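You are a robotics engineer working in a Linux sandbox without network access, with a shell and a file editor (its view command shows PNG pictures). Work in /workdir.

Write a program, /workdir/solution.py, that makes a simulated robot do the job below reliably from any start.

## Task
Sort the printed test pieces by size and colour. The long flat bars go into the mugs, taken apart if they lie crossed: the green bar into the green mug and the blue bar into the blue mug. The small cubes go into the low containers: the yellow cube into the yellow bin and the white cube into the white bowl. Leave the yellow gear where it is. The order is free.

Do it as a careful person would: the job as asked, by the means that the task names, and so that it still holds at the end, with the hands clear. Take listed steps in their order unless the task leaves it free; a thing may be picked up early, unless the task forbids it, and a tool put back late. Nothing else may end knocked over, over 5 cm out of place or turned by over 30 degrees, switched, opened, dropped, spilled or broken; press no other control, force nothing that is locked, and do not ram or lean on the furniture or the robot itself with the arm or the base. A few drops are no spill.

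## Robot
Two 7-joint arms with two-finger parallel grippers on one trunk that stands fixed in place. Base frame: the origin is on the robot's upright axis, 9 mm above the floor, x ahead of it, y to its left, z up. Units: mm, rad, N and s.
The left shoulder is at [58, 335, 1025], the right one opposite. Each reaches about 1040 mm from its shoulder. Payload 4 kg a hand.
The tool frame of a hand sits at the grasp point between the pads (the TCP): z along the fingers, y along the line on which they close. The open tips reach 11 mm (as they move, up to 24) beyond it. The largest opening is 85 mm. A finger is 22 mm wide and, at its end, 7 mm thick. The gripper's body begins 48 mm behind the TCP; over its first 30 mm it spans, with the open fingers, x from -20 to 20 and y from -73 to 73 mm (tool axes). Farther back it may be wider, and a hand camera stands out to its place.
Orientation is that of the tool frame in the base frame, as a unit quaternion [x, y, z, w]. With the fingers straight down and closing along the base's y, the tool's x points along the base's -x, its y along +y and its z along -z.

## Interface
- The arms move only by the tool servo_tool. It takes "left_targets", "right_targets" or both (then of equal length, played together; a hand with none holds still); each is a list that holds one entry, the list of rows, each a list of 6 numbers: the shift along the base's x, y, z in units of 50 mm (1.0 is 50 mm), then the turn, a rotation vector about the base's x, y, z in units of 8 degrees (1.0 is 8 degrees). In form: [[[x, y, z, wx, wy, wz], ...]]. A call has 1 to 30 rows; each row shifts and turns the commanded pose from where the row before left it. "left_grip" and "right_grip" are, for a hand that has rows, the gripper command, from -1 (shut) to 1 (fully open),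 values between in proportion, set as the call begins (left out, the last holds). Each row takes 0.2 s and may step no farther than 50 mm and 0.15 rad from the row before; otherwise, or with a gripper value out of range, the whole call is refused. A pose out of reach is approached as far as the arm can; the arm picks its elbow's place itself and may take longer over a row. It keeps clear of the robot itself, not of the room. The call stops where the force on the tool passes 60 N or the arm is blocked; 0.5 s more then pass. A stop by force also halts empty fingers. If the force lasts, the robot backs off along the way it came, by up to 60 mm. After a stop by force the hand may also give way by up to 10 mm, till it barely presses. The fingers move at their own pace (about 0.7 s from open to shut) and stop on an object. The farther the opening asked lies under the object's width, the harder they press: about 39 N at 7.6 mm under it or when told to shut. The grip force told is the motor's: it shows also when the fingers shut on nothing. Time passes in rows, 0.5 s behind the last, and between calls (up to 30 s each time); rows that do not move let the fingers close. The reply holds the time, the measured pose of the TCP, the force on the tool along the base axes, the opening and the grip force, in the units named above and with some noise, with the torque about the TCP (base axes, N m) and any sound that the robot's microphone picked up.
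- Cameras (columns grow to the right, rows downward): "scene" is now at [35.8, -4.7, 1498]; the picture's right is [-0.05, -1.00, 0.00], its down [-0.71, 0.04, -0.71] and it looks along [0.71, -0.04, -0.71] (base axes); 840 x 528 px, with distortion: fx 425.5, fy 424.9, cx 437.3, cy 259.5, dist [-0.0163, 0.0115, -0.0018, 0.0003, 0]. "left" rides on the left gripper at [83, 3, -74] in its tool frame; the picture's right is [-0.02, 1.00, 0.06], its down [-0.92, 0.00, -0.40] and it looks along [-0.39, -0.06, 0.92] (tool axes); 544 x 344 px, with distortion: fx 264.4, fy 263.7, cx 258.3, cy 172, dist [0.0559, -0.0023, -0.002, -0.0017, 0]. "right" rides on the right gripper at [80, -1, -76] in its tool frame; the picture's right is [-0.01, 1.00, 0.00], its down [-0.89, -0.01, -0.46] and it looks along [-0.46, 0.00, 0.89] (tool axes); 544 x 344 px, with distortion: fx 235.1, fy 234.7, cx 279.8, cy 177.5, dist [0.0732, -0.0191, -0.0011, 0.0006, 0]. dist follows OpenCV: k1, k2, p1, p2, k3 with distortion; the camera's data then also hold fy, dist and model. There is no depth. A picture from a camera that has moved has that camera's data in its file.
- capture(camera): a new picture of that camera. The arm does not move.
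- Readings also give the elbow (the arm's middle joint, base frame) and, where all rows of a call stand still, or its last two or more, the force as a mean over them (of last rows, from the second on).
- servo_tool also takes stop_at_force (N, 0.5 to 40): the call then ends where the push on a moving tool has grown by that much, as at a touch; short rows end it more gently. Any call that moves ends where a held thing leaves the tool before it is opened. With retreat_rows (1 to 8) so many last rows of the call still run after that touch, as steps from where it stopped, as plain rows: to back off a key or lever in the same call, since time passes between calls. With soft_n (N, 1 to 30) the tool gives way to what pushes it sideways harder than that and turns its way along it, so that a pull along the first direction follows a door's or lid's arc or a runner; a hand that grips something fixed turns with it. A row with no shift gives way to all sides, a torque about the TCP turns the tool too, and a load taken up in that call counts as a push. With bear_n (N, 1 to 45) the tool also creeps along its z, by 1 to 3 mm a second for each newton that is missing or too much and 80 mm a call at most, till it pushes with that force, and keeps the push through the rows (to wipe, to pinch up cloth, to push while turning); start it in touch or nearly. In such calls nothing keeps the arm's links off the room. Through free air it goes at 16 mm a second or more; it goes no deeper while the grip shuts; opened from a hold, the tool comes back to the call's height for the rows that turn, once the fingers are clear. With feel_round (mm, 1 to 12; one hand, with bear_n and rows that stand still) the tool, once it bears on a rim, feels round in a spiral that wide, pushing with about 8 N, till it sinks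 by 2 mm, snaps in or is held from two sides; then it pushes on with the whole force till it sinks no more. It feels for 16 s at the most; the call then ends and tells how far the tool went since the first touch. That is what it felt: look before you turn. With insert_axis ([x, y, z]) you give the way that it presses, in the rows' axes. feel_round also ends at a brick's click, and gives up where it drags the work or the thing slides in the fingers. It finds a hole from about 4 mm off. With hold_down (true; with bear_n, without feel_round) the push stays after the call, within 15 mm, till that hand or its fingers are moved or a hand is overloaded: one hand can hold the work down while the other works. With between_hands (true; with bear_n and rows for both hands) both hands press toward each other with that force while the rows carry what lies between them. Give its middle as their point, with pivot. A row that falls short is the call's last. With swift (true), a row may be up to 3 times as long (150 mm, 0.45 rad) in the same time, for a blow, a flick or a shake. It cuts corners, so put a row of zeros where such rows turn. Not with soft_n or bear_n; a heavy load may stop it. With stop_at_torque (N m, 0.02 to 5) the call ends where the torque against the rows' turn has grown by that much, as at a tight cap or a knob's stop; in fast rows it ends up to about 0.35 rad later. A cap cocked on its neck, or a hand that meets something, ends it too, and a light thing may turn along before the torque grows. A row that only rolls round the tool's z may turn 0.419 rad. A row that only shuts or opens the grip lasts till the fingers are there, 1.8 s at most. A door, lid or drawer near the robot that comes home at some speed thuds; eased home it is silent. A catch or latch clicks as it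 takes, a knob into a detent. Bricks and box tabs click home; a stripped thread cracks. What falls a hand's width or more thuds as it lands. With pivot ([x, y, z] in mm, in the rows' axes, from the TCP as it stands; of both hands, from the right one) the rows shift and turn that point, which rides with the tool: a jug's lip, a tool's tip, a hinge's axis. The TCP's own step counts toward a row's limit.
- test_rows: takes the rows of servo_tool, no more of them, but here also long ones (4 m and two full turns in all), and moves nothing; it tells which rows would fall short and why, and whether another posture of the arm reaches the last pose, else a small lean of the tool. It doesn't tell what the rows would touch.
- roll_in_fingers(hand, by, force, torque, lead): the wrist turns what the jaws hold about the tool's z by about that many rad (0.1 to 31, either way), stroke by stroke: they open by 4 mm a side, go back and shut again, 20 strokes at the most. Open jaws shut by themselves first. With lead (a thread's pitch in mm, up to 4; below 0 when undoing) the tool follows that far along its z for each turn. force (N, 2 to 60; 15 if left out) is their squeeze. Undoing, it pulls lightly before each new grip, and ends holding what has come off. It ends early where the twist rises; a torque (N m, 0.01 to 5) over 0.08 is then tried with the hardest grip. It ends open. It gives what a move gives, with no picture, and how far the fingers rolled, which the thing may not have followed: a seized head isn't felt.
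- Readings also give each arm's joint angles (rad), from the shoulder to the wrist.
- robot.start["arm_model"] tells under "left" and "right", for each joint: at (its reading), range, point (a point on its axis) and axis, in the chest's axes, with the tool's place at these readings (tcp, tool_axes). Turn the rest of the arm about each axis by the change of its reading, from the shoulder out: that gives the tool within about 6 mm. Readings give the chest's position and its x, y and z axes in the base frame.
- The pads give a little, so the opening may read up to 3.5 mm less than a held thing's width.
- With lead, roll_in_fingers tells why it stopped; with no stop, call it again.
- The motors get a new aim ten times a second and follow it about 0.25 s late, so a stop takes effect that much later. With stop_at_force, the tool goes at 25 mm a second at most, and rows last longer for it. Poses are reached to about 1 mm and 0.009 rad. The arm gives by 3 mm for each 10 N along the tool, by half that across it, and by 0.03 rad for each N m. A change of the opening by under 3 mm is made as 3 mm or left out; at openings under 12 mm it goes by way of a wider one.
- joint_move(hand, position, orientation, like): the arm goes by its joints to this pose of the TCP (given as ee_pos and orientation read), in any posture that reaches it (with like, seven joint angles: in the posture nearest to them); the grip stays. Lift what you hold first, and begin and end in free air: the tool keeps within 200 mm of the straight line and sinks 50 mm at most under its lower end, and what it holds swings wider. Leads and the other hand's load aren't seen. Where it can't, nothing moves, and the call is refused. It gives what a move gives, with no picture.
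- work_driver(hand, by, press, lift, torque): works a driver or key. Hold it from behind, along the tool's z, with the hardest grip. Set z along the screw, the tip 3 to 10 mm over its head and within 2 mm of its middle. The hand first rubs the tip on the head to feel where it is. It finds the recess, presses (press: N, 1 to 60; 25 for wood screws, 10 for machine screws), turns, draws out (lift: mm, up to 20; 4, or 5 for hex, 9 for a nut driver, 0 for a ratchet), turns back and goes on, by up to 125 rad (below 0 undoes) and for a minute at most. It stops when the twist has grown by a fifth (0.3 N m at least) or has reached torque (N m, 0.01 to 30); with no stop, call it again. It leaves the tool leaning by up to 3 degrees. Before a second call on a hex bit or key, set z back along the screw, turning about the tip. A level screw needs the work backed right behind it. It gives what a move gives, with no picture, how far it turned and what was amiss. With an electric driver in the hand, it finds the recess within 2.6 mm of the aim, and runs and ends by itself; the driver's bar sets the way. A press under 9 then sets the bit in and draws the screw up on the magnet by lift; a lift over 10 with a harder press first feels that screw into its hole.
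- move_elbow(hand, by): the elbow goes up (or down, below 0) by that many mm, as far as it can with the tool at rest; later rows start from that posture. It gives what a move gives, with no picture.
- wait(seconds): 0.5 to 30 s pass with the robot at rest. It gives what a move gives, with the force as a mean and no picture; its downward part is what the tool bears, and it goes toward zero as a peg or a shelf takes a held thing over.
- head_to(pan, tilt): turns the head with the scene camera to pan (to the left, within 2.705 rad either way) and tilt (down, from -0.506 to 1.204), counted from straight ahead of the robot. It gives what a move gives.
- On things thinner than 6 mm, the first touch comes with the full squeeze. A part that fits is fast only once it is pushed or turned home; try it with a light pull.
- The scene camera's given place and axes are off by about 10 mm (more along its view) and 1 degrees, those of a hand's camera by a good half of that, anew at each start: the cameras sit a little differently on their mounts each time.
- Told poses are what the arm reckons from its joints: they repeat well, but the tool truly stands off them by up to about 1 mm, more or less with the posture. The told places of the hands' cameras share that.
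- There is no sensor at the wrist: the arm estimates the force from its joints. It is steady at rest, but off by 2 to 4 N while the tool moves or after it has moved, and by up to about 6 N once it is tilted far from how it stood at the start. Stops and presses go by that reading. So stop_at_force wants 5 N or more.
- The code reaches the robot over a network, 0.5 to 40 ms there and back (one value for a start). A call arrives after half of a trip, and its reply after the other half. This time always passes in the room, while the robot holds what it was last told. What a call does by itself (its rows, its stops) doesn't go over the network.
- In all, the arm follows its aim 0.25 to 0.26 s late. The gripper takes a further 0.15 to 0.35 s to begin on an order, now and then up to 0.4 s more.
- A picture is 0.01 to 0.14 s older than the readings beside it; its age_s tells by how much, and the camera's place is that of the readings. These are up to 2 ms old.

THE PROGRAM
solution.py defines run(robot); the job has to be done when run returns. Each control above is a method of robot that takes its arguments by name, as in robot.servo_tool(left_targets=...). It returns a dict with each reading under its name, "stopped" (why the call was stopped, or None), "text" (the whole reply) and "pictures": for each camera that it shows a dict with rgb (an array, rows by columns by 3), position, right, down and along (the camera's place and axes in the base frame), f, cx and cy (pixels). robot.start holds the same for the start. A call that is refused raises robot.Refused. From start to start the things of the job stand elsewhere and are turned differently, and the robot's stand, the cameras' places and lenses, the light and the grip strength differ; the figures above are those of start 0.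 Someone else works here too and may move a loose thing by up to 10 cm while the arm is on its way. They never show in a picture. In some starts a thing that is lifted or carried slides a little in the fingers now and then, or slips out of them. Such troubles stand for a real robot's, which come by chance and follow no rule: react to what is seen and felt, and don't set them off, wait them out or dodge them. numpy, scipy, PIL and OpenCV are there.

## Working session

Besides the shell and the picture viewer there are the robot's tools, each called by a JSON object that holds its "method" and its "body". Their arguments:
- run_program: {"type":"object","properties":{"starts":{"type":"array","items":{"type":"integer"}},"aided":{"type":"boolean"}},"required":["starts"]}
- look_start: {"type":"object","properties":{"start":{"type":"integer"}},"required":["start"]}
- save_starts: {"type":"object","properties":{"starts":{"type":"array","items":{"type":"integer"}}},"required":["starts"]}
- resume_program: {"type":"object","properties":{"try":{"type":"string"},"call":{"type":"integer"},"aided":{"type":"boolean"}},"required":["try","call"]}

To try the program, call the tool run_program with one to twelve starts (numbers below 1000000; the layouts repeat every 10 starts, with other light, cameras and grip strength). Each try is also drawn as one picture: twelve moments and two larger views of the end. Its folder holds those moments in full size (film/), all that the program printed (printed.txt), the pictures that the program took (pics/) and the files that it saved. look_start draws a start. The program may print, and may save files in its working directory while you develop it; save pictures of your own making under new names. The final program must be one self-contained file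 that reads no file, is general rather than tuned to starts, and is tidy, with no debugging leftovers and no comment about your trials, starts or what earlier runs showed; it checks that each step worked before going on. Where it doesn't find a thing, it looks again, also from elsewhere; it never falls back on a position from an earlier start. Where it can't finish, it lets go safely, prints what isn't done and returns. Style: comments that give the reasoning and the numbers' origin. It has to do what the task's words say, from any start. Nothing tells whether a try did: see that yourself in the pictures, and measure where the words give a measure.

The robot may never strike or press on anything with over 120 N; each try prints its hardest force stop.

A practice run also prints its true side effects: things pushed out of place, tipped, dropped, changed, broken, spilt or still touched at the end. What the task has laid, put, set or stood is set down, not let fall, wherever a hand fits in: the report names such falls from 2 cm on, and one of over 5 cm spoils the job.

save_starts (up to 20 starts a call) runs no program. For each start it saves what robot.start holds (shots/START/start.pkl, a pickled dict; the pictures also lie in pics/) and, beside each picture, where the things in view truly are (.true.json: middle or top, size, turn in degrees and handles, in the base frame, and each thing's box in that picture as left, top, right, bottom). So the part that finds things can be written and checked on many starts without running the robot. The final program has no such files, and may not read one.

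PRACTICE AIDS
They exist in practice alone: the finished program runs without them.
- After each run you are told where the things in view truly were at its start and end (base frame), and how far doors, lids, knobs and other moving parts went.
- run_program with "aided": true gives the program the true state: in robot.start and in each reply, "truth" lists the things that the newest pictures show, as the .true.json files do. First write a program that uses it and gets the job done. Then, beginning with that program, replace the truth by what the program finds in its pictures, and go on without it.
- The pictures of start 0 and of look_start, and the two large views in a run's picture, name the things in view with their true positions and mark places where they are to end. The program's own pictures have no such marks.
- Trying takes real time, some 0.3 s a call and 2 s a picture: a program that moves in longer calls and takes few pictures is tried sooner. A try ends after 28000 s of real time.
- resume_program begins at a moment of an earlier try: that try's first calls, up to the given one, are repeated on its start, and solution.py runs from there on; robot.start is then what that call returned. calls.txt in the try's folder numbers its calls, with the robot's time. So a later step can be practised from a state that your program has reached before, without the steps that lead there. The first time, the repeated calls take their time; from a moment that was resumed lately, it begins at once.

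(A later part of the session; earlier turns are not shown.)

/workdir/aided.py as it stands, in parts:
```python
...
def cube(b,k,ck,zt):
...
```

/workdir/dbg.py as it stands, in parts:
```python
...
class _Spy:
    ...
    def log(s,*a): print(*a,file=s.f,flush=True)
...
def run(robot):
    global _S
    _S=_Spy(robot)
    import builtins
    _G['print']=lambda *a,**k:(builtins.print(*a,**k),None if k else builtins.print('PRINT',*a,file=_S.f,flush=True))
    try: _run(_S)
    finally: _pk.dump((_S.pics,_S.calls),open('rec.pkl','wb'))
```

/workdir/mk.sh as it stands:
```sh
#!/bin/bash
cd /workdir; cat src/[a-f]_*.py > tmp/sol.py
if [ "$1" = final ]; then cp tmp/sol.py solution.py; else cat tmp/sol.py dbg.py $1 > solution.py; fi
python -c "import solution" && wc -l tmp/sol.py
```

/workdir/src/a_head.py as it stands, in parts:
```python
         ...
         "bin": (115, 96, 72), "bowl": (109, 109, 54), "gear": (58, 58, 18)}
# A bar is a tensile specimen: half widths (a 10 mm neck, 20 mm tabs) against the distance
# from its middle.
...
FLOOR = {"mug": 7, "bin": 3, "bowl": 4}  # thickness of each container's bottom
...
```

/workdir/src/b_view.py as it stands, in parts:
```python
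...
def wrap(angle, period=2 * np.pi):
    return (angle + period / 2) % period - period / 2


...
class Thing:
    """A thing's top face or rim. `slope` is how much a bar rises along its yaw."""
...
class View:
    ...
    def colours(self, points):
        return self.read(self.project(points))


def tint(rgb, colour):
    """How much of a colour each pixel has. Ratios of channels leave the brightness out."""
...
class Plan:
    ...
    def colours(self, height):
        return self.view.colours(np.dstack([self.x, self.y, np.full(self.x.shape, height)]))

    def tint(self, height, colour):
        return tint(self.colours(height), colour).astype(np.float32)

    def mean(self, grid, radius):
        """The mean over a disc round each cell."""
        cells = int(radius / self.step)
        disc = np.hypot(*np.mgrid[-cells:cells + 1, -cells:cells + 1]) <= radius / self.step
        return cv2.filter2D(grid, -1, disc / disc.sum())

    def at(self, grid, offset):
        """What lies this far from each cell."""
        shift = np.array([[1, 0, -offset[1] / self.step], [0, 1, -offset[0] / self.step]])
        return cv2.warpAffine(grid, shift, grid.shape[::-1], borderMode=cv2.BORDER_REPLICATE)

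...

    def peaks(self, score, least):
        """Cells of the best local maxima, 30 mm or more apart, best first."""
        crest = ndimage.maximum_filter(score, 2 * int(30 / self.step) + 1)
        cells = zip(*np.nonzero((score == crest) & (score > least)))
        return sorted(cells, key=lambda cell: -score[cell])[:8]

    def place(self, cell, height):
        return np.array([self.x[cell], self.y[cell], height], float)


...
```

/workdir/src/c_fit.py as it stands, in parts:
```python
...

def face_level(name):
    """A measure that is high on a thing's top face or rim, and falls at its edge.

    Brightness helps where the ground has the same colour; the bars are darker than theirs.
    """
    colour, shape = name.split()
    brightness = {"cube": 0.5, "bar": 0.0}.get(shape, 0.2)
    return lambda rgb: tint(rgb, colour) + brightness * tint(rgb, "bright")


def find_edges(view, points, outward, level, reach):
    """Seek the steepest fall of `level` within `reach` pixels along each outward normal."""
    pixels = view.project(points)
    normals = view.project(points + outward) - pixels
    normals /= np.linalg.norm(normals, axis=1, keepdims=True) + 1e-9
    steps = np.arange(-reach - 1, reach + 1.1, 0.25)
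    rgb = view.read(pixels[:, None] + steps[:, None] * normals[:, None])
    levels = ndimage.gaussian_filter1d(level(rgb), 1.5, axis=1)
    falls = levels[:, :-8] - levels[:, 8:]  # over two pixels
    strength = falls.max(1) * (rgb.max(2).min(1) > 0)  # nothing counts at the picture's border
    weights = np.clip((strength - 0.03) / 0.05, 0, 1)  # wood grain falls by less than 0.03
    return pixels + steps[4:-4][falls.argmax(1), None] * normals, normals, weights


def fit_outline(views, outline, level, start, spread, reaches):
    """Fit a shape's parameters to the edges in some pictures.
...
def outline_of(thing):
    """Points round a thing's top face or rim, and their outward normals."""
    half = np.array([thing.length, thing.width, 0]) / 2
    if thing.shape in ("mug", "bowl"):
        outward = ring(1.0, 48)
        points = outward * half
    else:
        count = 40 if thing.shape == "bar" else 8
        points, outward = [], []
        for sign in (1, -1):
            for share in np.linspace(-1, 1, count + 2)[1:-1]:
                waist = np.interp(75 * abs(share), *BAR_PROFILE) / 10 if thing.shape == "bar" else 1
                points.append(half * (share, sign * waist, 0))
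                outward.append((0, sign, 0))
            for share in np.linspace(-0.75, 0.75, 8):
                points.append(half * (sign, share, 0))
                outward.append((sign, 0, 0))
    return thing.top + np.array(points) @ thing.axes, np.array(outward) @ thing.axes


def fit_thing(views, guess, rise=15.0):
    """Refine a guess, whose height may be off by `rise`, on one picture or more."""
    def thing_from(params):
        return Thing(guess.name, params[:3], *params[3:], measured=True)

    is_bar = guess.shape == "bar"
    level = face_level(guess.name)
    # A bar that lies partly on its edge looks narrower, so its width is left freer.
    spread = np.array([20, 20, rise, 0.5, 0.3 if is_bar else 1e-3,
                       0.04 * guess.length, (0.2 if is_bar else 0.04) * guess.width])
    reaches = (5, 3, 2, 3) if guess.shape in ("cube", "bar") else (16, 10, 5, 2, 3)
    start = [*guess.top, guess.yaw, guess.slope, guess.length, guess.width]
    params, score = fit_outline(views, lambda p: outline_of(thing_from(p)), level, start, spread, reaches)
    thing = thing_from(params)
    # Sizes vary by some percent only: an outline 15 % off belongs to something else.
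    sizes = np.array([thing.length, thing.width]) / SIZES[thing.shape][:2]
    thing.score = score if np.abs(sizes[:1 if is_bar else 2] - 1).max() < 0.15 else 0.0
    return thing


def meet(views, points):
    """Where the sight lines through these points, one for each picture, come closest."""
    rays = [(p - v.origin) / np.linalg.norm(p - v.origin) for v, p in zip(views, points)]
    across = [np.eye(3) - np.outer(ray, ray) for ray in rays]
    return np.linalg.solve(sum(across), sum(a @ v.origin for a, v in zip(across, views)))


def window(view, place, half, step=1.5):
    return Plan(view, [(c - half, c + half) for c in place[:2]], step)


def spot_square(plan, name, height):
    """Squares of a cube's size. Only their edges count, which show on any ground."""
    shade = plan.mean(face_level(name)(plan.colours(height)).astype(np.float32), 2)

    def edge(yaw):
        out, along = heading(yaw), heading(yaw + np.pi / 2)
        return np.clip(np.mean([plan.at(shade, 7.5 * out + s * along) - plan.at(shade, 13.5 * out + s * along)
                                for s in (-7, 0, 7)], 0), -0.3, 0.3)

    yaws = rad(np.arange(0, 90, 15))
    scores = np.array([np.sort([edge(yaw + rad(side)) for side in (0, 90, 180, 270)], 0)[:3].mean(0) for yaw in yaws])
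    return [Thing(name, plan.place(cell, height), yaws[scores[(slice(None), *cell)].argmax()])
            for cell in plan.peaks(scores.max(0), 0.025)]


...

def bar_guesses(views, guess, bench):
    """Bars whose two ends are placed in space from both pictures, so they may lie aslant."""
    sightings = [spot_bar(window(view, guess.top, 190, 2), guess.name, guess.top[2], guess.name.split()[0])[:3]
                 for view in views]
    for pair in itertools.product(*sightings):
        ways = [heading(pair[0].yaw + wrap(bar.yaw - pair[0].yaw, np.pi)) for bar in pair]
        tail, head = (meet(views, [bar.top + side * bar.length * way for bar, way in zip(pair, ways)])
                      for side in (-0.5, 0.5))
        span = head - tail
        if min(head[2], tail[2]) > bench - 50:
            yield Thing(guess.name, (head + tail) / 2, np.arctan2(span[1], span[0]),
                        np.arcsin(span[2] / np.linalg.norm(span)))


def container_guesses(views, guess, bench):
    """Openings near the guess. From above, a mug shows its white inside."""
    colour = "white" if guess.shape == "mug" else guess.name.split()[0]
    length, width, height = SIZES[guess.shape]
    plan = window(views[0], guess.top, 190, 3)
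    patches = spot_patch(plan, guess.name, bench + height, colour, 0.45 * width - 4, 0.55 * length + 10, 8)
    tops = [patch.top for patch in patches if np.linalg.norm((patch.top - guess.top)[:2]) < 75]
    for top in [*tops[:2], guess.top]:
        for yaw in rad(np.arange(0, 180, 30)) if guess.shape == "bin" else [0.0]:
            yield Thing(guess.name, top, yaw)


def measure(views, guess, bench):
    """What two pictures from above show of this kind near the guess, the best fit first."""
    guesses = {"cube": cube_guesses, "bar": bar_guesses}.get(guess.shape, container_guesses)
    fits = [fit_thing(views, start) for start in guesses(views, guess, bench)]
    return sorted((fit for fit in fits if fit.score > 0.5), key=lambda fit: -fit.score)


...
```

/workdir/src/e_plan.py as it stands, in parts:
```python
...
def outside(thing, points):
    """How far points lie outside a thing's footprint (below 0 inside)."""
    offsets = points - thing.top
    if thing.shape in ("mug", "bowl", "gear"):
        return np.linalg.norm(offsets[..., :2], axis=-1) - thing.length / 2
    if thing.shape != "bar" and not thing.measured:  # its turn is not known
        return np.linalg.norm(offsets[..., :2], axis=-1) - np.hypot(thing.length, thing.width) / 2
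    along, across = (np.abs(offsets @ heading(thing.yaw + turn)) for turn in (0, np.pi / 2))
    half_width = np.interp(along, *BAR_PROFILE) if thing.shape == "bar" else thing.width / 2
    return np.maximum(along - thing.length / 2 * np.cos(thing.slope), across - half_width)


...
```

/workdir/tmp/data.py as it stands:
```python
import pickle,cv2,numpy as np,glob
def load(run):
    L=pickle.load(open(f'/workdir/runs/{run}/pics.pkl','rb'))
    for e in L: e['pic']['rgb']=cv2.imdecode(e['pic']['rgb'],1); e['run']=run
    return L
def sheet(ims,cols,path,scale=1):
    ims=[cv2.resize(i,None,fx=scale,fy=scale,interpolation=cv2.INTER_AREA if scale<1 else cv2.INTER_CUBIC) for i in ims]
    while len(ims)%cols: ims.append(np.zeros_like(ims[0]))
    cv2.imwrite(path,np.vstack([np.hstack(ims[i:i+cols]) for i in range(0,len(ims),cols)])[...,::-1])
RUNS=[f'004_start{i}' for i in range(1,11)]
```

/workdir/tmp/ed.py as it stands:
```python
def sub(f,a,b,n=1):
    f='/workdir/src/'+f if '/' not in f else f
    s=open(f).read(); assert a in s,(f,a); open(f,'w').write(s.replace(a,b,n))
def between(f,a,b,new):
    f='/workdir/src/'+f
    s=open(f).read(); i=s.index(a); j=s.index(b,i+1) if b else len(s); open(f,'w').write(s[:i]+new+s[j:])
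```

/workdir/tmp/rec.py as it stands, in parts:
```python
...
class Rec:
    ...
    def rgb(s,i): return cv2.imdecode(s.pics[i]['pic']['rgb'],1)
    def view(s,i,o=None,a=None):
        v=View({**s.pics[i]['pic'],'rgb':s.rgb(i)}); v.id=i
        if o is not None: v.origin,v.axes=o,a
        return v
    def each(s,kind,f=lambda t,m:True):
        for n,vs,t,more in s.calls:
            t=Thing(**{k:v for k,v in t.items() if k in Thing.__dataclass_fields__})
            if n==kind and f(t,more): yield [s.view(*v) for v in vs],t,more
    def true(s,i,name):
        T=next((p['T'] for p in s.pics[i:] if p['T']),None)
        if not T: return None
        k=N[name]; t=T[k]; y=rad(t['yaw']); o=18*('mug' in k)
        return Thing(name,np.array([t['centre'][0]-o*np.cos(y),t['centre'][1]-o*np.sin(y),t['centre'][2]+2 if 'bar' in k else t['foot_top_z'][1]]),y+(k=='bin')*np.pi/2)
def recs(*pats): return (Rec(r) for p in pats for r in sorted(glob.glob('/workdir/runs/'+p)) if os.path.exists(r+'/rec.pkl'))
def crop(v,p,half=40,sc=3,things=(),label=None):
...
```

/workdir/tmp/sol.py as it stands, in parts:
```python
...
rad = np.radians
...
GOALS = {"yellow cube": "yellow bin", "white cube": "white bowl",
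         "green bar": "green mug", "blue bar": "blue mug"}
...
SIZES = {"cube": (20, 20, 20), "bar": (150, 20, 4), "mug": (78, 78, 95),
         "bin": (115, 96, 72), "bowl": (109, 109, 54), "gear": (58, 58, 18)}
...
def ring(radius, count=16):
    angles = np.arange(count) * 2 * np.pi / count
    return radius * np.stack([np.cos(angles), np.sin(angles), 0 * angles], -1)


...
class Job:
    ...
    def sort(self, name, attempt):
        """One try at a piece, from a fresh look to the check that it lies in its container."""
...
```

View /workdir/tmp/a.png

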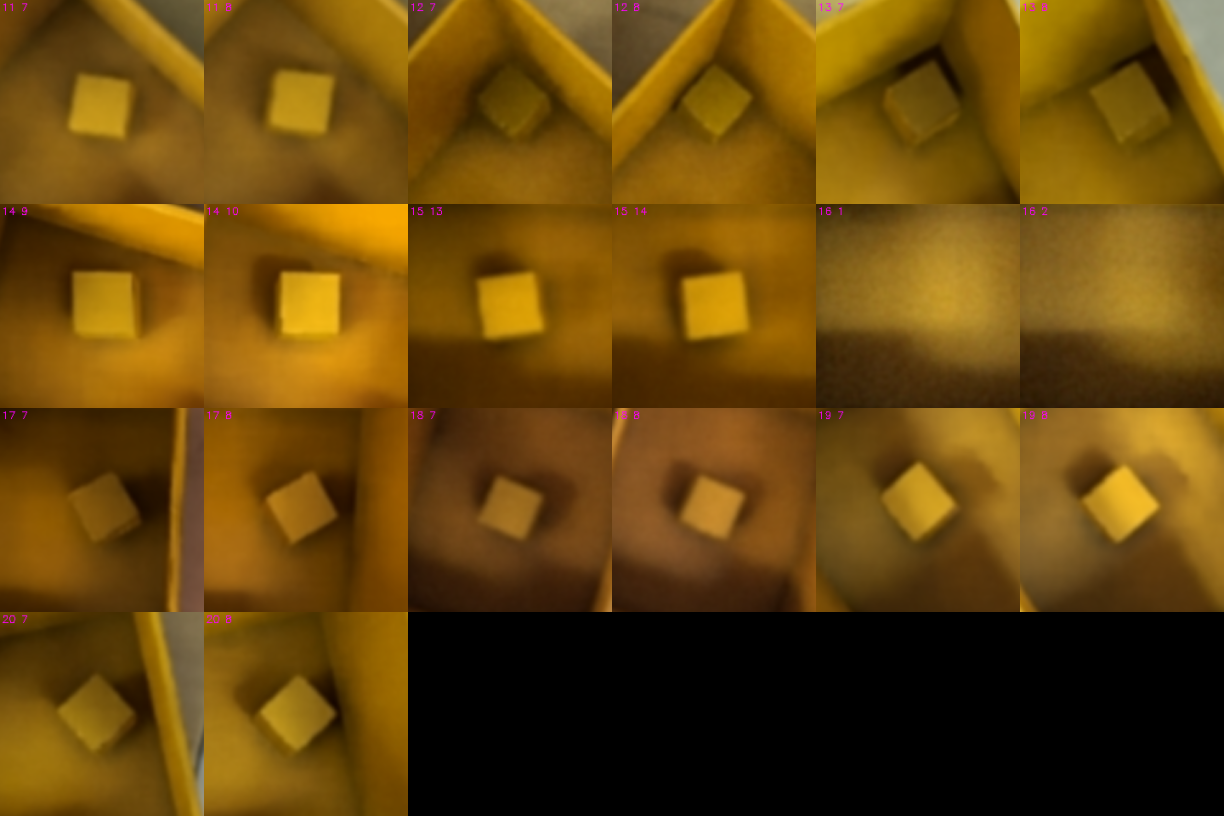

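```bash
cd /workdir/tmp && python - <<'EOF'
from ed import *
between('c_fit.py','def spot_square','def bar_guesses','''def outline_guesses(views, guess, bench):
    """Places within some 110 mm of the guess where its outline lies on edges in both pictures."""
    height = bench + SIZES[guess.shape][2]
    slack = 3 if guess.shape == "cube" else 6  # for a size, height or turn that is a little off
    plans = [window(view, guess.top, 120 + guess.length / 2, slack / 2) for view in views]
    shades = [plan.mean(face_level(guess.name)(plan.colours(height)), plan.step) for plan in plans]
    plan = plans[0]

    def match(yaw):
        points, outward = outline_of(Thing(guess.name, np.zeros(3), yaw))
        falls = [[plan.at(shade, point - slack * out) - plan.at(shade, point + slack * out)
                  for point, out in zip(points[::2], outward[::2])] for shade in shades]
        # A faint edge all round counts for more than a strong one on two sides.
        return plan.mean(np.tanh(np.array(falls) / 0.1).mean(1).min(0), plan.step)

    yaws = rad({"cube": range(0, 90, 15), "bin": range(0, 180, 10)}.get(guess.shape, [0]))
    scores = np.array([match(yaw) for yaw in yaws])
    for cell in plan.peaks(scores.max(0), 0.15, apart=10):
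        for best in np.argsort(-scores[(slice(None), *cell)])[:3]:
            yield Thing(guess.name, plan.place(cell, height), yaws[best])


''')
between('c_fit.py','def container_guesses','def measure','')
sub('c_fit.py','''{"cube": cube_guesses, "bar": bar_guesses}.get(guess.shape, container_guesses)''','''bar_guesses if guess.shape == "bar" else outline_guesses''')
sub('c_fit.py','half, step=1.5)','half, step)')
between('c_fit.py','def face_level','def find_edges','''def face_level(name):
    """A measure that is high on a thing's top face or rim, and falls at its edge."""
    colour, shape = name.split()

    def level(rgb):
        red, green, blue = np.log(np.moveaxis(rgb + 6, -1, 0))
        if shape == "bar":
            return tint(rgb, colour)
        if colour == "yellow":  # the cube is lighter and a little greener than the bin's floor
            return tint(rgb, colour) + (1.2 * green - 0.7 * red if shape == "cube" else 0.2 * red)
        # All else is white on top, which is cooler than wood and mostly lighter.
        return 0.8 * (blue - red) + (0.5 if shape == "cube" else 0.3) * red

    return level


''')
sub('b_view.py','''    def peaks(self, score, least):
        """Cells of the best local maxima, 30 mm or more apart, best first."""
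        crest = ndimage.maximum_filter(score, 2 * int(30 / self.step) + 1)''','''    def peaks(self, score, least, apart=30):
        """Cells of the best local maxima, best first."""
        crest = ndimage.maximum_filter(score, 2 * int(apart / self.step) + 1)''')
EOF
cd .. && ./mk.sh && cd tmp && cat > t_all.py <<'EOF'
from rec import *
import time,collections
shapes=sys.argv[1].split(','); S=collections.defaultdict(list); ims=[]; FP=collections.defaultdict(list)
for r in recs(*sys.argv[2:]):
    cnt=collections.Counter()
    for V,g,m in r.each('measure',lambda t,m:t.shape in shapes):
        if not r.pics[V[0].id]['T'] and g.name in GOALS: continue
        t=r.true(V[0].id,g.name)
        if t is None: continue
        d=np.linalg.norm((t.top-g.top)[:2]); key=(g.name,d<80); cnt[key]+=1
        if cnt[key]>8: continue
        t0=time.time(); G=(bar_guesses if g.shape=='bar' else outline_guesses)(V,g,*m); F=sorted((fit_thing(V,s) for s in G),key=lambda f:-f.score); dt=time.time()-t0
        good=[f for f in F if np.linalg.norm((f.top-t.top)[:2])<8]; bad=[f for f in F if np.linalg.norm((f.top-t.top)[:2])>=8]
        inside=g.name in GOALS and np.linalg.norm((r.true(V[0].id,GOALS[g.name]).top-t.top)[:2])<55
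        if bad: FP[g.name].append(bad[0].score)
        if bad and bad[0].score>0.45: print('FP',r.run,V[0].id,g.name,round(bad[0].score,2),bad[0].top-t.top); ims+=[crop(v,bad[0].top,*((40,3) if g.shape=='cube' else (120,1)),[bad[0]],label=f'FP {r.run[-2:]} {v.id}') for v in V]
        if d<80 and not (inside and g.shape=='bar'):
            sc=good[0].score if good else 0
            S[g.name+' in'*int(inside)].append([sc,*(good[0].top-t.top if good else [0,0,0]),np.degrees(wrap(good[0].yaw-t.yaw,np.pi/2)) if good and g.shape in('cube','bar','bin') else 0,dt])
            if sc<0.55: print('MISS',r.run,V[0].id,g.name,round(d),round(sc,2),'true',round(fit_thing(V,t).score,2)); ims+=[crop(v,t.top,*((40,3) if g.shape=='cube' else (120,1)),label=f'{r.run[-2:]} {v.id}') for v in V]
np.set_printoptions(precision=2)
for k,v in S.items(): v=np.array(v); print(k,len(v),'score',np.percentile(v[:,0],[0,10,50]),'mean',v[:,1:5].mean(0),'max',np.abs(v[:,1:5]).max(0),'t %.1f'%v[:,5].mean(),'FP',np.sort(FP[k])[-3:])
if ims: sheet(ims[:36],6,'a.png',0.85)
EOF
(python t_all.py mug,bin,bowl '007*' > o1.txt; cp a.png b.png) & sleep 1; python t_all.py cube '007*' > o2.txt; wait; cat o1.txt o2.txt
```

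```text
1156 tmp/sol.py
FP 007_start12 1 yellow bin 0.48 [-1.3 13.4 -0.3]
FP 007_start12 7 yellow bin 0.55 [16.8  4.5 -1.4]
FP 007_start13 7 yellow bin 0.46 [20.2 -2.8 -1.5]
FP 007_start13 10 yellow bin 0.47 [19.9 -2.5 -1.5]
FP 007_start13 120 yellow bin 0.45 [18.8 -1.6  1.8]
FP 007_start13 135 yellow bin 0.45 [19.9 -1.8  0.8]
FP 007_start14 3 yellow bin 0.71 [ 4.9 12.7 -4.4]
FP 007_start14 9 yellow bin 0.45 [-5.6 11.7  0.6]
FP 007_start14 12 yellow bin 0.48 [-5.1 13.8  0.2]
FP 007_start14 14 yellow bin 0.48 [-5.1 13.9  0.7]
FP 007_start14 60 green mug 0.87 [ -21.8 -196.7   -0.7]
FP 007_start14 62 green mug 0.95 [ -22.7 -196.7    1.4]
MISS 007_start14 112 blue mug 50 0 true 0.86
MISS 007_start14 195 blue mug 50 0 true 0.86
FP 007_start15 7 yellow bin 0.65 [  3.7 -14.3 -18.9]
MISS 007_start15 35 blue mug 11 0 true 0.89
MISS 007_start15 42 blue mug 1 0 true 0.83
FP 007_start16 1 yellow bin 0.73 [  3.1 -12.9  -2.8]
FP 007_start16 7 yellow bin 0.75 [  3.8 -13.9  -6.5]
FP 007_start16 28 green mug 0.83 [  -1.5 -123.6   -3.3]
FP 007_start16 31 blue mug 0.82 [  1.2 122.2   4.6]
FP 007_start16 37 blue mug 0.62 [  1.  119.7  10. ]
FP 007_start16 44 blue mug 0.46 [  1.2 123.5   4.1]
FP 007_start17 7 yellow bin 0.46 [26.9 10.6 -4.7]
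FP 007_start17 10 yellow bin 0.52 [13.5  4.  -6.1]
FP 007_start17 45 yellow bin 0.55 [13.3  5.8  2.4]
FP 007_start17 83 blue mug 0.93 [-127.5  155.1    0.5]
MISS 007_start17 92 blue mug 30 0.0 true 0.91
FP 007_start18 29 green mug 0.47 [ -71.6 -162.    -1.6]
MISS 007_start18 86 blue mug 1 0.25 true 0.82
FP 007_start20 1 yellow bin 0.48 [20.   9.1 -1.4]
FP 007_start20 10 yellow bin 0.66 [12.1  7.7 -3.5]
MISS 007_start20 19 white bowl 24 0.0 true 0.01
MISS 007_start20 35 green mug 1 0 true 0.92
FP 007_start20 40 blue mug 0.51 [ 42.2 198.6   1.6]
MISS 007_start20 96 blue mug 39 0 true 0.0
MISS 007_start20 154 blue mug 39 0 true 0.86
MISS 007_start20 183 blue mug 39 0 true 0.83
yellow bin 35 score [0.69 0.82 0.95] mean [ 0.53  0.48 -0.9   0.04] max [2.54 2.44 7.97 0.58] t 0.9 FP [0.71 0.73 0.75]
white bowl 22 score [0.   0.85 0.99] mean [ 0.32  0.62 -0.09  0.  ] max [1.91 2.23 3.1  0.  ] t 0.2 FP [0.15 0.16 0.17]
green mug 30 score [0.   0.75 0.93] mean [ 0.63 -0.1   0.92  0.  ] max [2.37 1.56 4.35 0.  ] t 0.2 FP [0.83 0.87 0.95]
blue mug 39 score [0.   0.   0.79] mean [-0.08  0.01  0.28  0.  ] max [1.98 2.18 7.14 0.  ] t 0.2 FP [0.62 0.82 0.93]
FP 007_start11 3 yellow cube 0.64 [-61.   -7.7  -1.3]
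FP 007_start11 13 white cube 0.5 [-180.2 -239.9  -17.5]
FP 007_start11 15 white cube 0.75 [  1.7 130.3 -15.9]
FP 007_start11 19 white cube 0.5 [-109.   -56.3  -23.5]
FP 007_start12 15 white cube 0.75 [217.5 261.3 -17.8]
FP 007_start12 19 white cube 0.45 [339.9  74.   -3.7]
FP 007_start12 25 white cube 0.75 [218.4 260.6 -14.6]
MISS 007_start13 10 yellow cube 40 0.51 true 0.49
MISS 007_start13 16 yellow cube 40 0.48 true 0.46
FP 007_start13 84 white cube 0.47 [ -10.  -336.2  -16.8]
FP 007_start13 86 white cube 0.75 [ 81.7  65.1 -16.4]
FP 007_start14 18 yellow cube 0.75 [-256.4  362.   -16. ]
FP 007_start14 22 yellow cube 0.94 [-143.4  183.4   -2.8]
FP 007_start14 26 yellow cube 0.53 [-47.6  49.8 -16.6]
FP 007_start14 41 white cube 0.75 [-75.1  68.  -16.2]
FP 007_start15 3 yellow cube 0.7 [55.6 49.6  0.6]
FP 007_start15 7 yellow cube 0.45 [ 381.1 -147.8    6.9]
FP 007_start15 18 white cube 0.59 [114.8  16.7 -12.5]
FP 007_start16 14 white cube 0.75 [ 54.9  86.8 -12.7]
FP 007_start17 1 yellow cube 0.55 [ 164.6 -128.4    7.8]
FP 007_start17 3 yellow cube 1.0 [  4.3 -44.7  -1.9]
FP 007_start17 7 yellow cube 0.51 [-90.6  17.4 -20.3]
FP 007_start17 12 yellow cube 0.75 [-166.9  365.6  -16.6]
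FP 007_start17 14 yellow cube 0.47 [-91.3  48.2 -14.5]
FP 007_start17 16 yellow cube 0.77 [-238.2   73.     4.3]
FP 007_start17 18 yellow cube 0.75 [-166.5  365.2  -15.3]
FP 007_start17 20 yellow cube 0.5 [ 12.4  66.4 -21.9]
FP 007_start17 22 yellow cube 0.72 [-240.1   73.3   -2. ]
FP 007_start17 24 yellow cube 0.71 [-237.9   76.1   -6.4]
FP 007_start18 3 yellow cube 0.45 [-93.4  -1.6  -8.2]
FP 007_start18 10 white cube 0.57 [  78.4 -305.6  -11.3]
FP 007_start18 12 white cube 0.64 [129.9  13.1  -7.3]
FP 007_start18 16 white cube 0.51 [  51.3 -107.9   -5.7]
FP 007_start19 3 yellow cube 0.48 [-100.3  -69.   -24.4]
FP 007_start19 16 white cube 0.75 [137.6  96.6 -21. ]
FP 007_start20 3 yellow cube 0.84 [-51.2 -39.6   0.1]
FP 007_start20 15 white cube 0.52 [ 47.3 112.6 -10.5]
FP 007_start20 21 white cube 0.75 [ 35.3 107.2 -12.9]
yellow cube 9 score [0.78 0.81 0.91] mean [ 0.63  0.53 -2.59  0.09] max [2.88 2.76 4.64 1.4 ] t 0.7 FP [0.84 0.94 1.  ]
yellow cube in 25 score [0.48 0.56 0.8 ] mean [ 0.41 -0.33 -0.42 -0.28] max [2.94 3.31 6.91 2.08] t 0.7 FP []
white cube 11 score [0.73 0.77 0.86] mean [ 0.34  0.79 -0.19 -0.09] max [1.23 2.85 2.92 1.43] t 0.7 FP [0.75 0.75 0.75]
white cube in 10 score [0.74 0.76 0.82] mean [ 0.35  0.62 -1.83 -0.05] max [1.57 2.18 4.67 2.29] t 0.7 FP []
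```

```bash
cd /workdir/tmp && python - <<'EOF'
from rec import *
ims=[]
for n,i in (('20',19),('20',96),('15',35),('17',92),('18',86),('17',16),('14',18),('11',15)):
    r=Rec('007_start'+n); im=r.rgb(i).copy(); cv2.putText(im,f'{n} {i}',(4,16),0,0.6,(255,0,255),2); ims.append(im)
sheet(ims,3,'a.png',0.8)
EOF
grep -n "pic 19 " -B8 -A8 ../runs/007_start20/log.txt | cut -c1-170
```

```text
105-CONFIRM None [0.0s]
106-PRINT The white cube: it no longer lies where it was.
107-===== white cube 1
108-   servo r 114.5 6  [614.9 -38.9 912.8] [98.  0.] F [-1.1, 0.5, 0.0] w 37.7 [ 0.2  1.  -0.8  0.9  0.7  1.4  0.9]  
109-   servo r 116.0 1 {'right_grip': 1.0} [614.9 -39.3 912.7] [98.  0.] F [-1.4, 0.0, -0.1] w 85.3 [ 0.2  1.  -0.8  0.9  0.7  1.4  0.9]  
110-   servo r 120.5 16  [ 328.7 -448.9 1079.5] [30.  0.] F [0.0, 0.6, 1.0] w 85.3 [-1.1 -0.  -0.6  1.8 -0.   1.4  1. ]  
111-  pic 18 scene
112-   servo r 124.9 12  [ 627.4 -216.   911.3] [16. 22.] F [-0.6, -0.5, -0.3] w 85.3 [-0.1  0.6 -0.5  1.7  0.4  0.6 -0.3]  
113:  pic 19 right
114-   servo r 126.8 3  [ 606.4 -140.6  911.1] [16. 22.] F [-0.4, -1.0, 0.0] w 85.3 [ 0.1  0.6 -0.4  1.7  0.5  0.6 -0.5]  
115-  pic 20 right
116-MEASURE white bowl [ 677. -162.  795.] -> 1 white bowl [ 652.3 -156.3  796. ] yaw -4 sl -0 111.0x111.5 sc 0.79 ERR [-0.7  1.7 -1. ] 11 [0.1s]
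117-NOTE_BENCH 742.0 5 -> 741.0 [0.0s]
118-MEASURE white cube [ 652.3 -156.3  796. ] -> 0 None [0.2s]
119-CONTAINS white cube False [0.2s]
120-   servo r 128.0 2  [640.6 -81.3 910.9] [28. 22.] F [-0.5, 0.5, 0.5] w 85.3 [ 0.1  0.7 -0.5  1.5  0.5  0.7 -0.3]  
121-  pic 21 right
```

View /workdir/tmp/a.png

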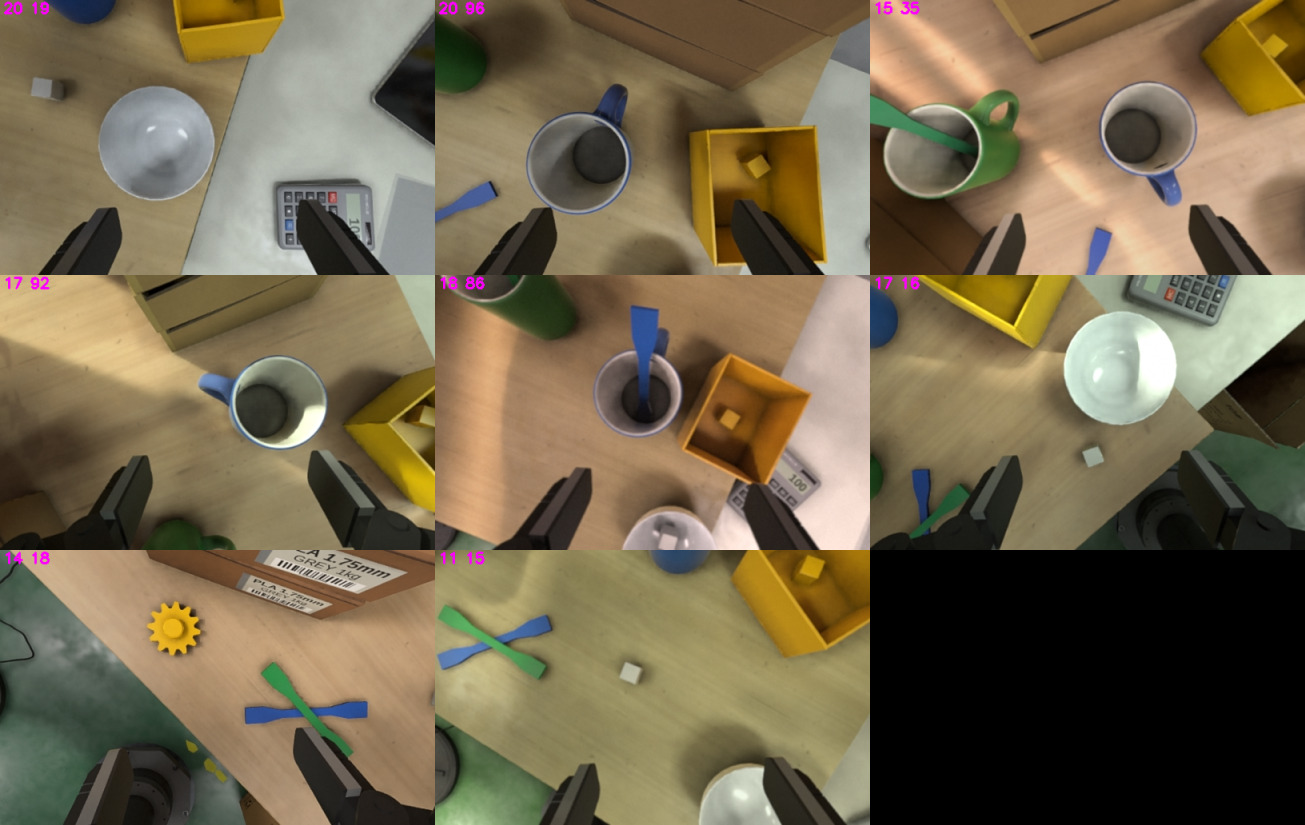

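```bash
cd /workdir/tmp && python - <<'EOF'
from ed import *
between('c_fit.py','def fit_thing','def meet','''def has_own_colour(view, cube):
    """Both cubes stand out by their edges, and so does a bar's end; the face tells them apart."""
    rgb = np.median(view.colours(cube.top + ring(5)), 0)
    if cube.name == "yellow cube":
        return tint(rgb, "yellow") > 0.4
    return rgb.min() > 0.68 * rgb.max()


def fit_thing(views, guess, rise=15.0):
    """Refine a guess, whose height may be off by `rise`, on one picture or more."""
    def thing_from(params):
        return Thing(guess.name, params[:3], *params[3:], measured=True)

    is_bar, fixed = guess.shape == "bar", 1e-3
    # A bar that lies partly on its edge looks narrower, so its width is left freer.
    spread = np.array([20, 20, rise, fixed if guess.shape in ROUND else 0.5, 0.3 if is_bar else fixed,
                       0.04 * guess.length, (0.2 if is_bar else 0.04) * guess.width])
    reaches = (8, 5, 2, 3) if guess.shape in FLOOR else (5, 3, 2, 3)
    start = [*guess.top, guess.yaw, guess.slope, guess.length, guess.width]
    params, score = fit_outline(views, lambda p: outline_of(thing_from(p)), face_level(guess.name),
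                                start, spread, reaches)
    thing = thing_from(params)
    # Sizes vary by some percent only: an outline 15 % off belongs to something else.
    sizes = np.array([thing.length, thing.width]) / SIZES[thing.shape][:2]
    if np.abs(sizes[:1 if is_bar else 2] - 1).max() < 0.15 and (
            thing.shape != "cube" or any(has_own_colour(view, thing) for view in views)):
        thing.score = score
    return thing


''')
sub('c_fit.py','''slack = 3 if guess.shape == "cube" else 6 ''','''slack = {"cube": 3, "mug": 2.5}.get(guess.shape, 6) ''')
sub('c_fit.py','''thing.shape in ("mug", "bowl"):''','''thing.shape in ROUND:''')
sub('e_plan.py','''thing.shape in ("mug", "bowl", "gear"):''','''thing.shape in ROUND:''')
sub('a_head.py','''# A bar is a tensile''','''ROUND = ("mug", "bowl", "gear")
# A bar is a tensile''')
EOF
cd .. && ./mk.sh && cd tmp; sed -i 's/if bad and bad\[0\].score>0.45:/if bad and bad[0].score>0.45 and not (g.shape=="bin" and good and good[0].score>bad[0].score+0.1):/' t_all.py
(python t_all.py mug,bin,bowl '007*' > o1.txt) & python t_all.py cube '007*' > o2.txt; wait; cat o1.txt o2.txt; python - <<'EOF'
from rec import *
np.set_printoptions(precision=2)
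for r in recs('006*','007*'):
    out={}
    for V,g,m in r.each('measure',lambda t,m:t.shape=='cube'):
        if not r.pics[V[0].id]['T']: continue
        t=r.true(V[0].id,g.name)
        if np.linalg.norm((t.top-g.top)[:2])<60:
            for v in V:
                rgb=np.median(v.colours(t.top+ring(4)),0); out.setdefault(g.name,[]).append((tint(rgb,'yellow'),rgb.min()/rgb.max(),rgb.max()))
    print(r.run,{k[0]:(np.min(v,0),np.max(v,0)) for k,v in out.items()}.__repr__().replace('array','').replace(', dtype=float32',''))
EOF
```

```text
1167 tmp/sol.py
FP 007_start12 44 blue mug 0.57 [-24.7 137.2   0.6]
FP 007_start12 51 blue mug 0.61 [-24.7 136.3   1.4]
FP 007_start14 60 green mug 0.86 [ -21.7 -196.7   -0.8]
FP 007_start14 62 green mug 0.95 [ -22.7 -196.9    1.4]
FP 007_start16 28 green mug 0.81 [  -1.4 -123.6   -3. ]
FP 007_start16 31 blue mug 0.8 [  1.1 122.1   4.8]
FP 007_start16 37 blue mug 0.61 [  1.1 119.9   9.6]
FP 007_start17 83 blue mug 0.92 [-127.4  155.1    0.4]
FP 007_start18 23 green mug 0.77 [ -70.5 -161.1   -0.6]
FP 007_start18 29 green mug 0.83 [ -71.6 -162.    -1.7]
yellow bin 35 score [0.67 0.82 0.94] mean [ 0.53  0.48 -0.94  0.01] max [2.   2.46 8.45 0.59] t 0.7 FP [0.49 0.53 0.67]
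white bowl 22 score [0.9  0.93 0.99] mean [ 0.35  0.6  -0.11  0.  ] max [1.89 2.2  2.94 0.  ] t 0.2 FP [0.15 0.17 0.17]
green mug 30 score [0.67 0.79 0.93] mean [ 0.64 -0.09  1.07  0.  ] max [2.36 1.49 4.42 0.  ] t 0.2 FP [0.83 0.86 0.95]
blue mug 39 score [0.64 0.7  0.85] mean [-0.08  0.06  0.31  0.  ] max [1.99 2.15 7.02 0.  ] t 0.2 FP [0.61 0.8  0.92]
FP 007_start11 13 white cube 0.5 [-180.2 -239.9  -17.5]
FP 007_start11 19 white cube 0.5 [-109.   -56.3  -23.5]
MISS 007_start13 10 yellow cube 40 0.51 true 0.49
MISS 007_start13 16 yellow cube 40 0.48 true 0.46
FP 007_start14 26 yellow cube 0.53 [-47.6  49.8 -16.6]
FP 007_start15 7 yellow cube 0.45 [ 381.1 -147.8    6.9]
FP 007_start17 1 yellow cube 0.55 [ 164.6 -128.4    7.8]
FP 007_start17 7 yellow cube 0.51 [-90.6  17.4 -20.3]
FP 007_start17 14 yellow cube 0.47 [-91.3  48.2 -14.5]
FP 007_start17 16 yellow cube 0.47 [-83.2  35.4 -18.6]
FP 007_start17 20 yellow cube 0.5 [ 12.4  66.4 -21.9]
FP 007_start18 10 white cube 0.57 [  78.4 -305.6  -11.3]
FP 007_start18 16 white cube 0.51 [  51.3 -107.9   -5.7]
yellow cube 9 score [0.78 0.81 0.91] mean [ 0.63  0.53 -2.59  0.09] max [2.88 2.76 4.64 1.4 ] t 0.7 FP [0.51 0.53 0.55]
yellow cube in 25 score [0.48 0.56 0.8 ] mean [ 0.41 -0.33 -0.42 -0.28] max [2.94 3.31 6.91 2.08] t 0.7 FP []
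white cube 11 score [0.73 0.77 0.86] mean [ 0.34  0.79 -0.19 -0.09] max [1.23 2.85 2.92 1.43] t 0.7 FP [0.5  0.51 0.57]
white cube in 10 score [0.74 0.76 0.82] mean [ 0.35  0.62 -1.83 -0.05] max [1.57 2.18 4.67 2.29] t 0.7 FP []
006_start0 {'y': (([  0.62,   0.07, 140.56]), ([  0.87,   0.36, 231.91])), 'w': (([  0.  ,   0.95, 201.81]), ([  0.04,   0.99, 249.32]))}
007_start11 {'y': (([  0.75,   0.08, 187.45]), ([  0.85,   0.18, 221.12])), 'w': (([  0.11,   0.87, 186.59]), ([  0.12,   0.88, 197.68]))}
007_start12 {'y': (([  0.91,   0.  , 100.83]), ([  0.95,   0.01, 151.23])), 'w': (([  0.04,   0.93, 181.84]), ([  0.04,   0.94, 203.36]))}
007_start13 {'y': (([ 0.74,  0.05, 92.2 ]), ([  0.87,   0.21, 226.26])), 'w': (([  0.  ,   0.91, 178.63]), ([  0.08,   0.95, 243.69]))}
007_start14 {'y': (([  0.81,   0.08, 190.66]), ([  0.86,   0.13, 239.99])), 'w': (([  0.04,   0.92, 232.35]), ([  0.04,   0.94, 249.09]))}
007_start15 {'y': (([  0.89,   0.02, 214.25]), ([  0.95,   0.06, 254.71])), 'w': (([  0.03,   0.84, 185.92]), ([  0.05,   0.89, 218.92]))}
007_start16 {'w': (([  0.  ,   0.91, 160.66]), ([  0.  ,   0.92, 188.37]))}
007_start17 {'y': (([  0.67,   0.09, 120.45]), ([  0.81,   0.26, 178.96])), 'w': (([  0.06,   0.81, 161.69]), ([  0.07,   0.83, 235.  ]))}
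007_start18 {'y': (([  0.65,   0.19, 158.35]), ([  0.69,   0.22, 206.82])), 'w': (([  0.01,   0.86, 172.99]), ([  0.03,   0.87, 196.8 ]))}
007_start19 {'y': (([  0.73,   0.16, 198.2 ]), ([  0.76,   0.2 , 238.15])), 'w': (([  0.  ,   0.98, 172.3 ]), ([  0.  ,   0.98, 188.22]))}
007_start20 {'y': (([  0.75,   0.12, 129.75]), ([  0.79,   0.17, 185.45])), 'w': (([  0.  ,   0.98, 167.99]), ([  0.  ,   0.99, 184.12]))}
```

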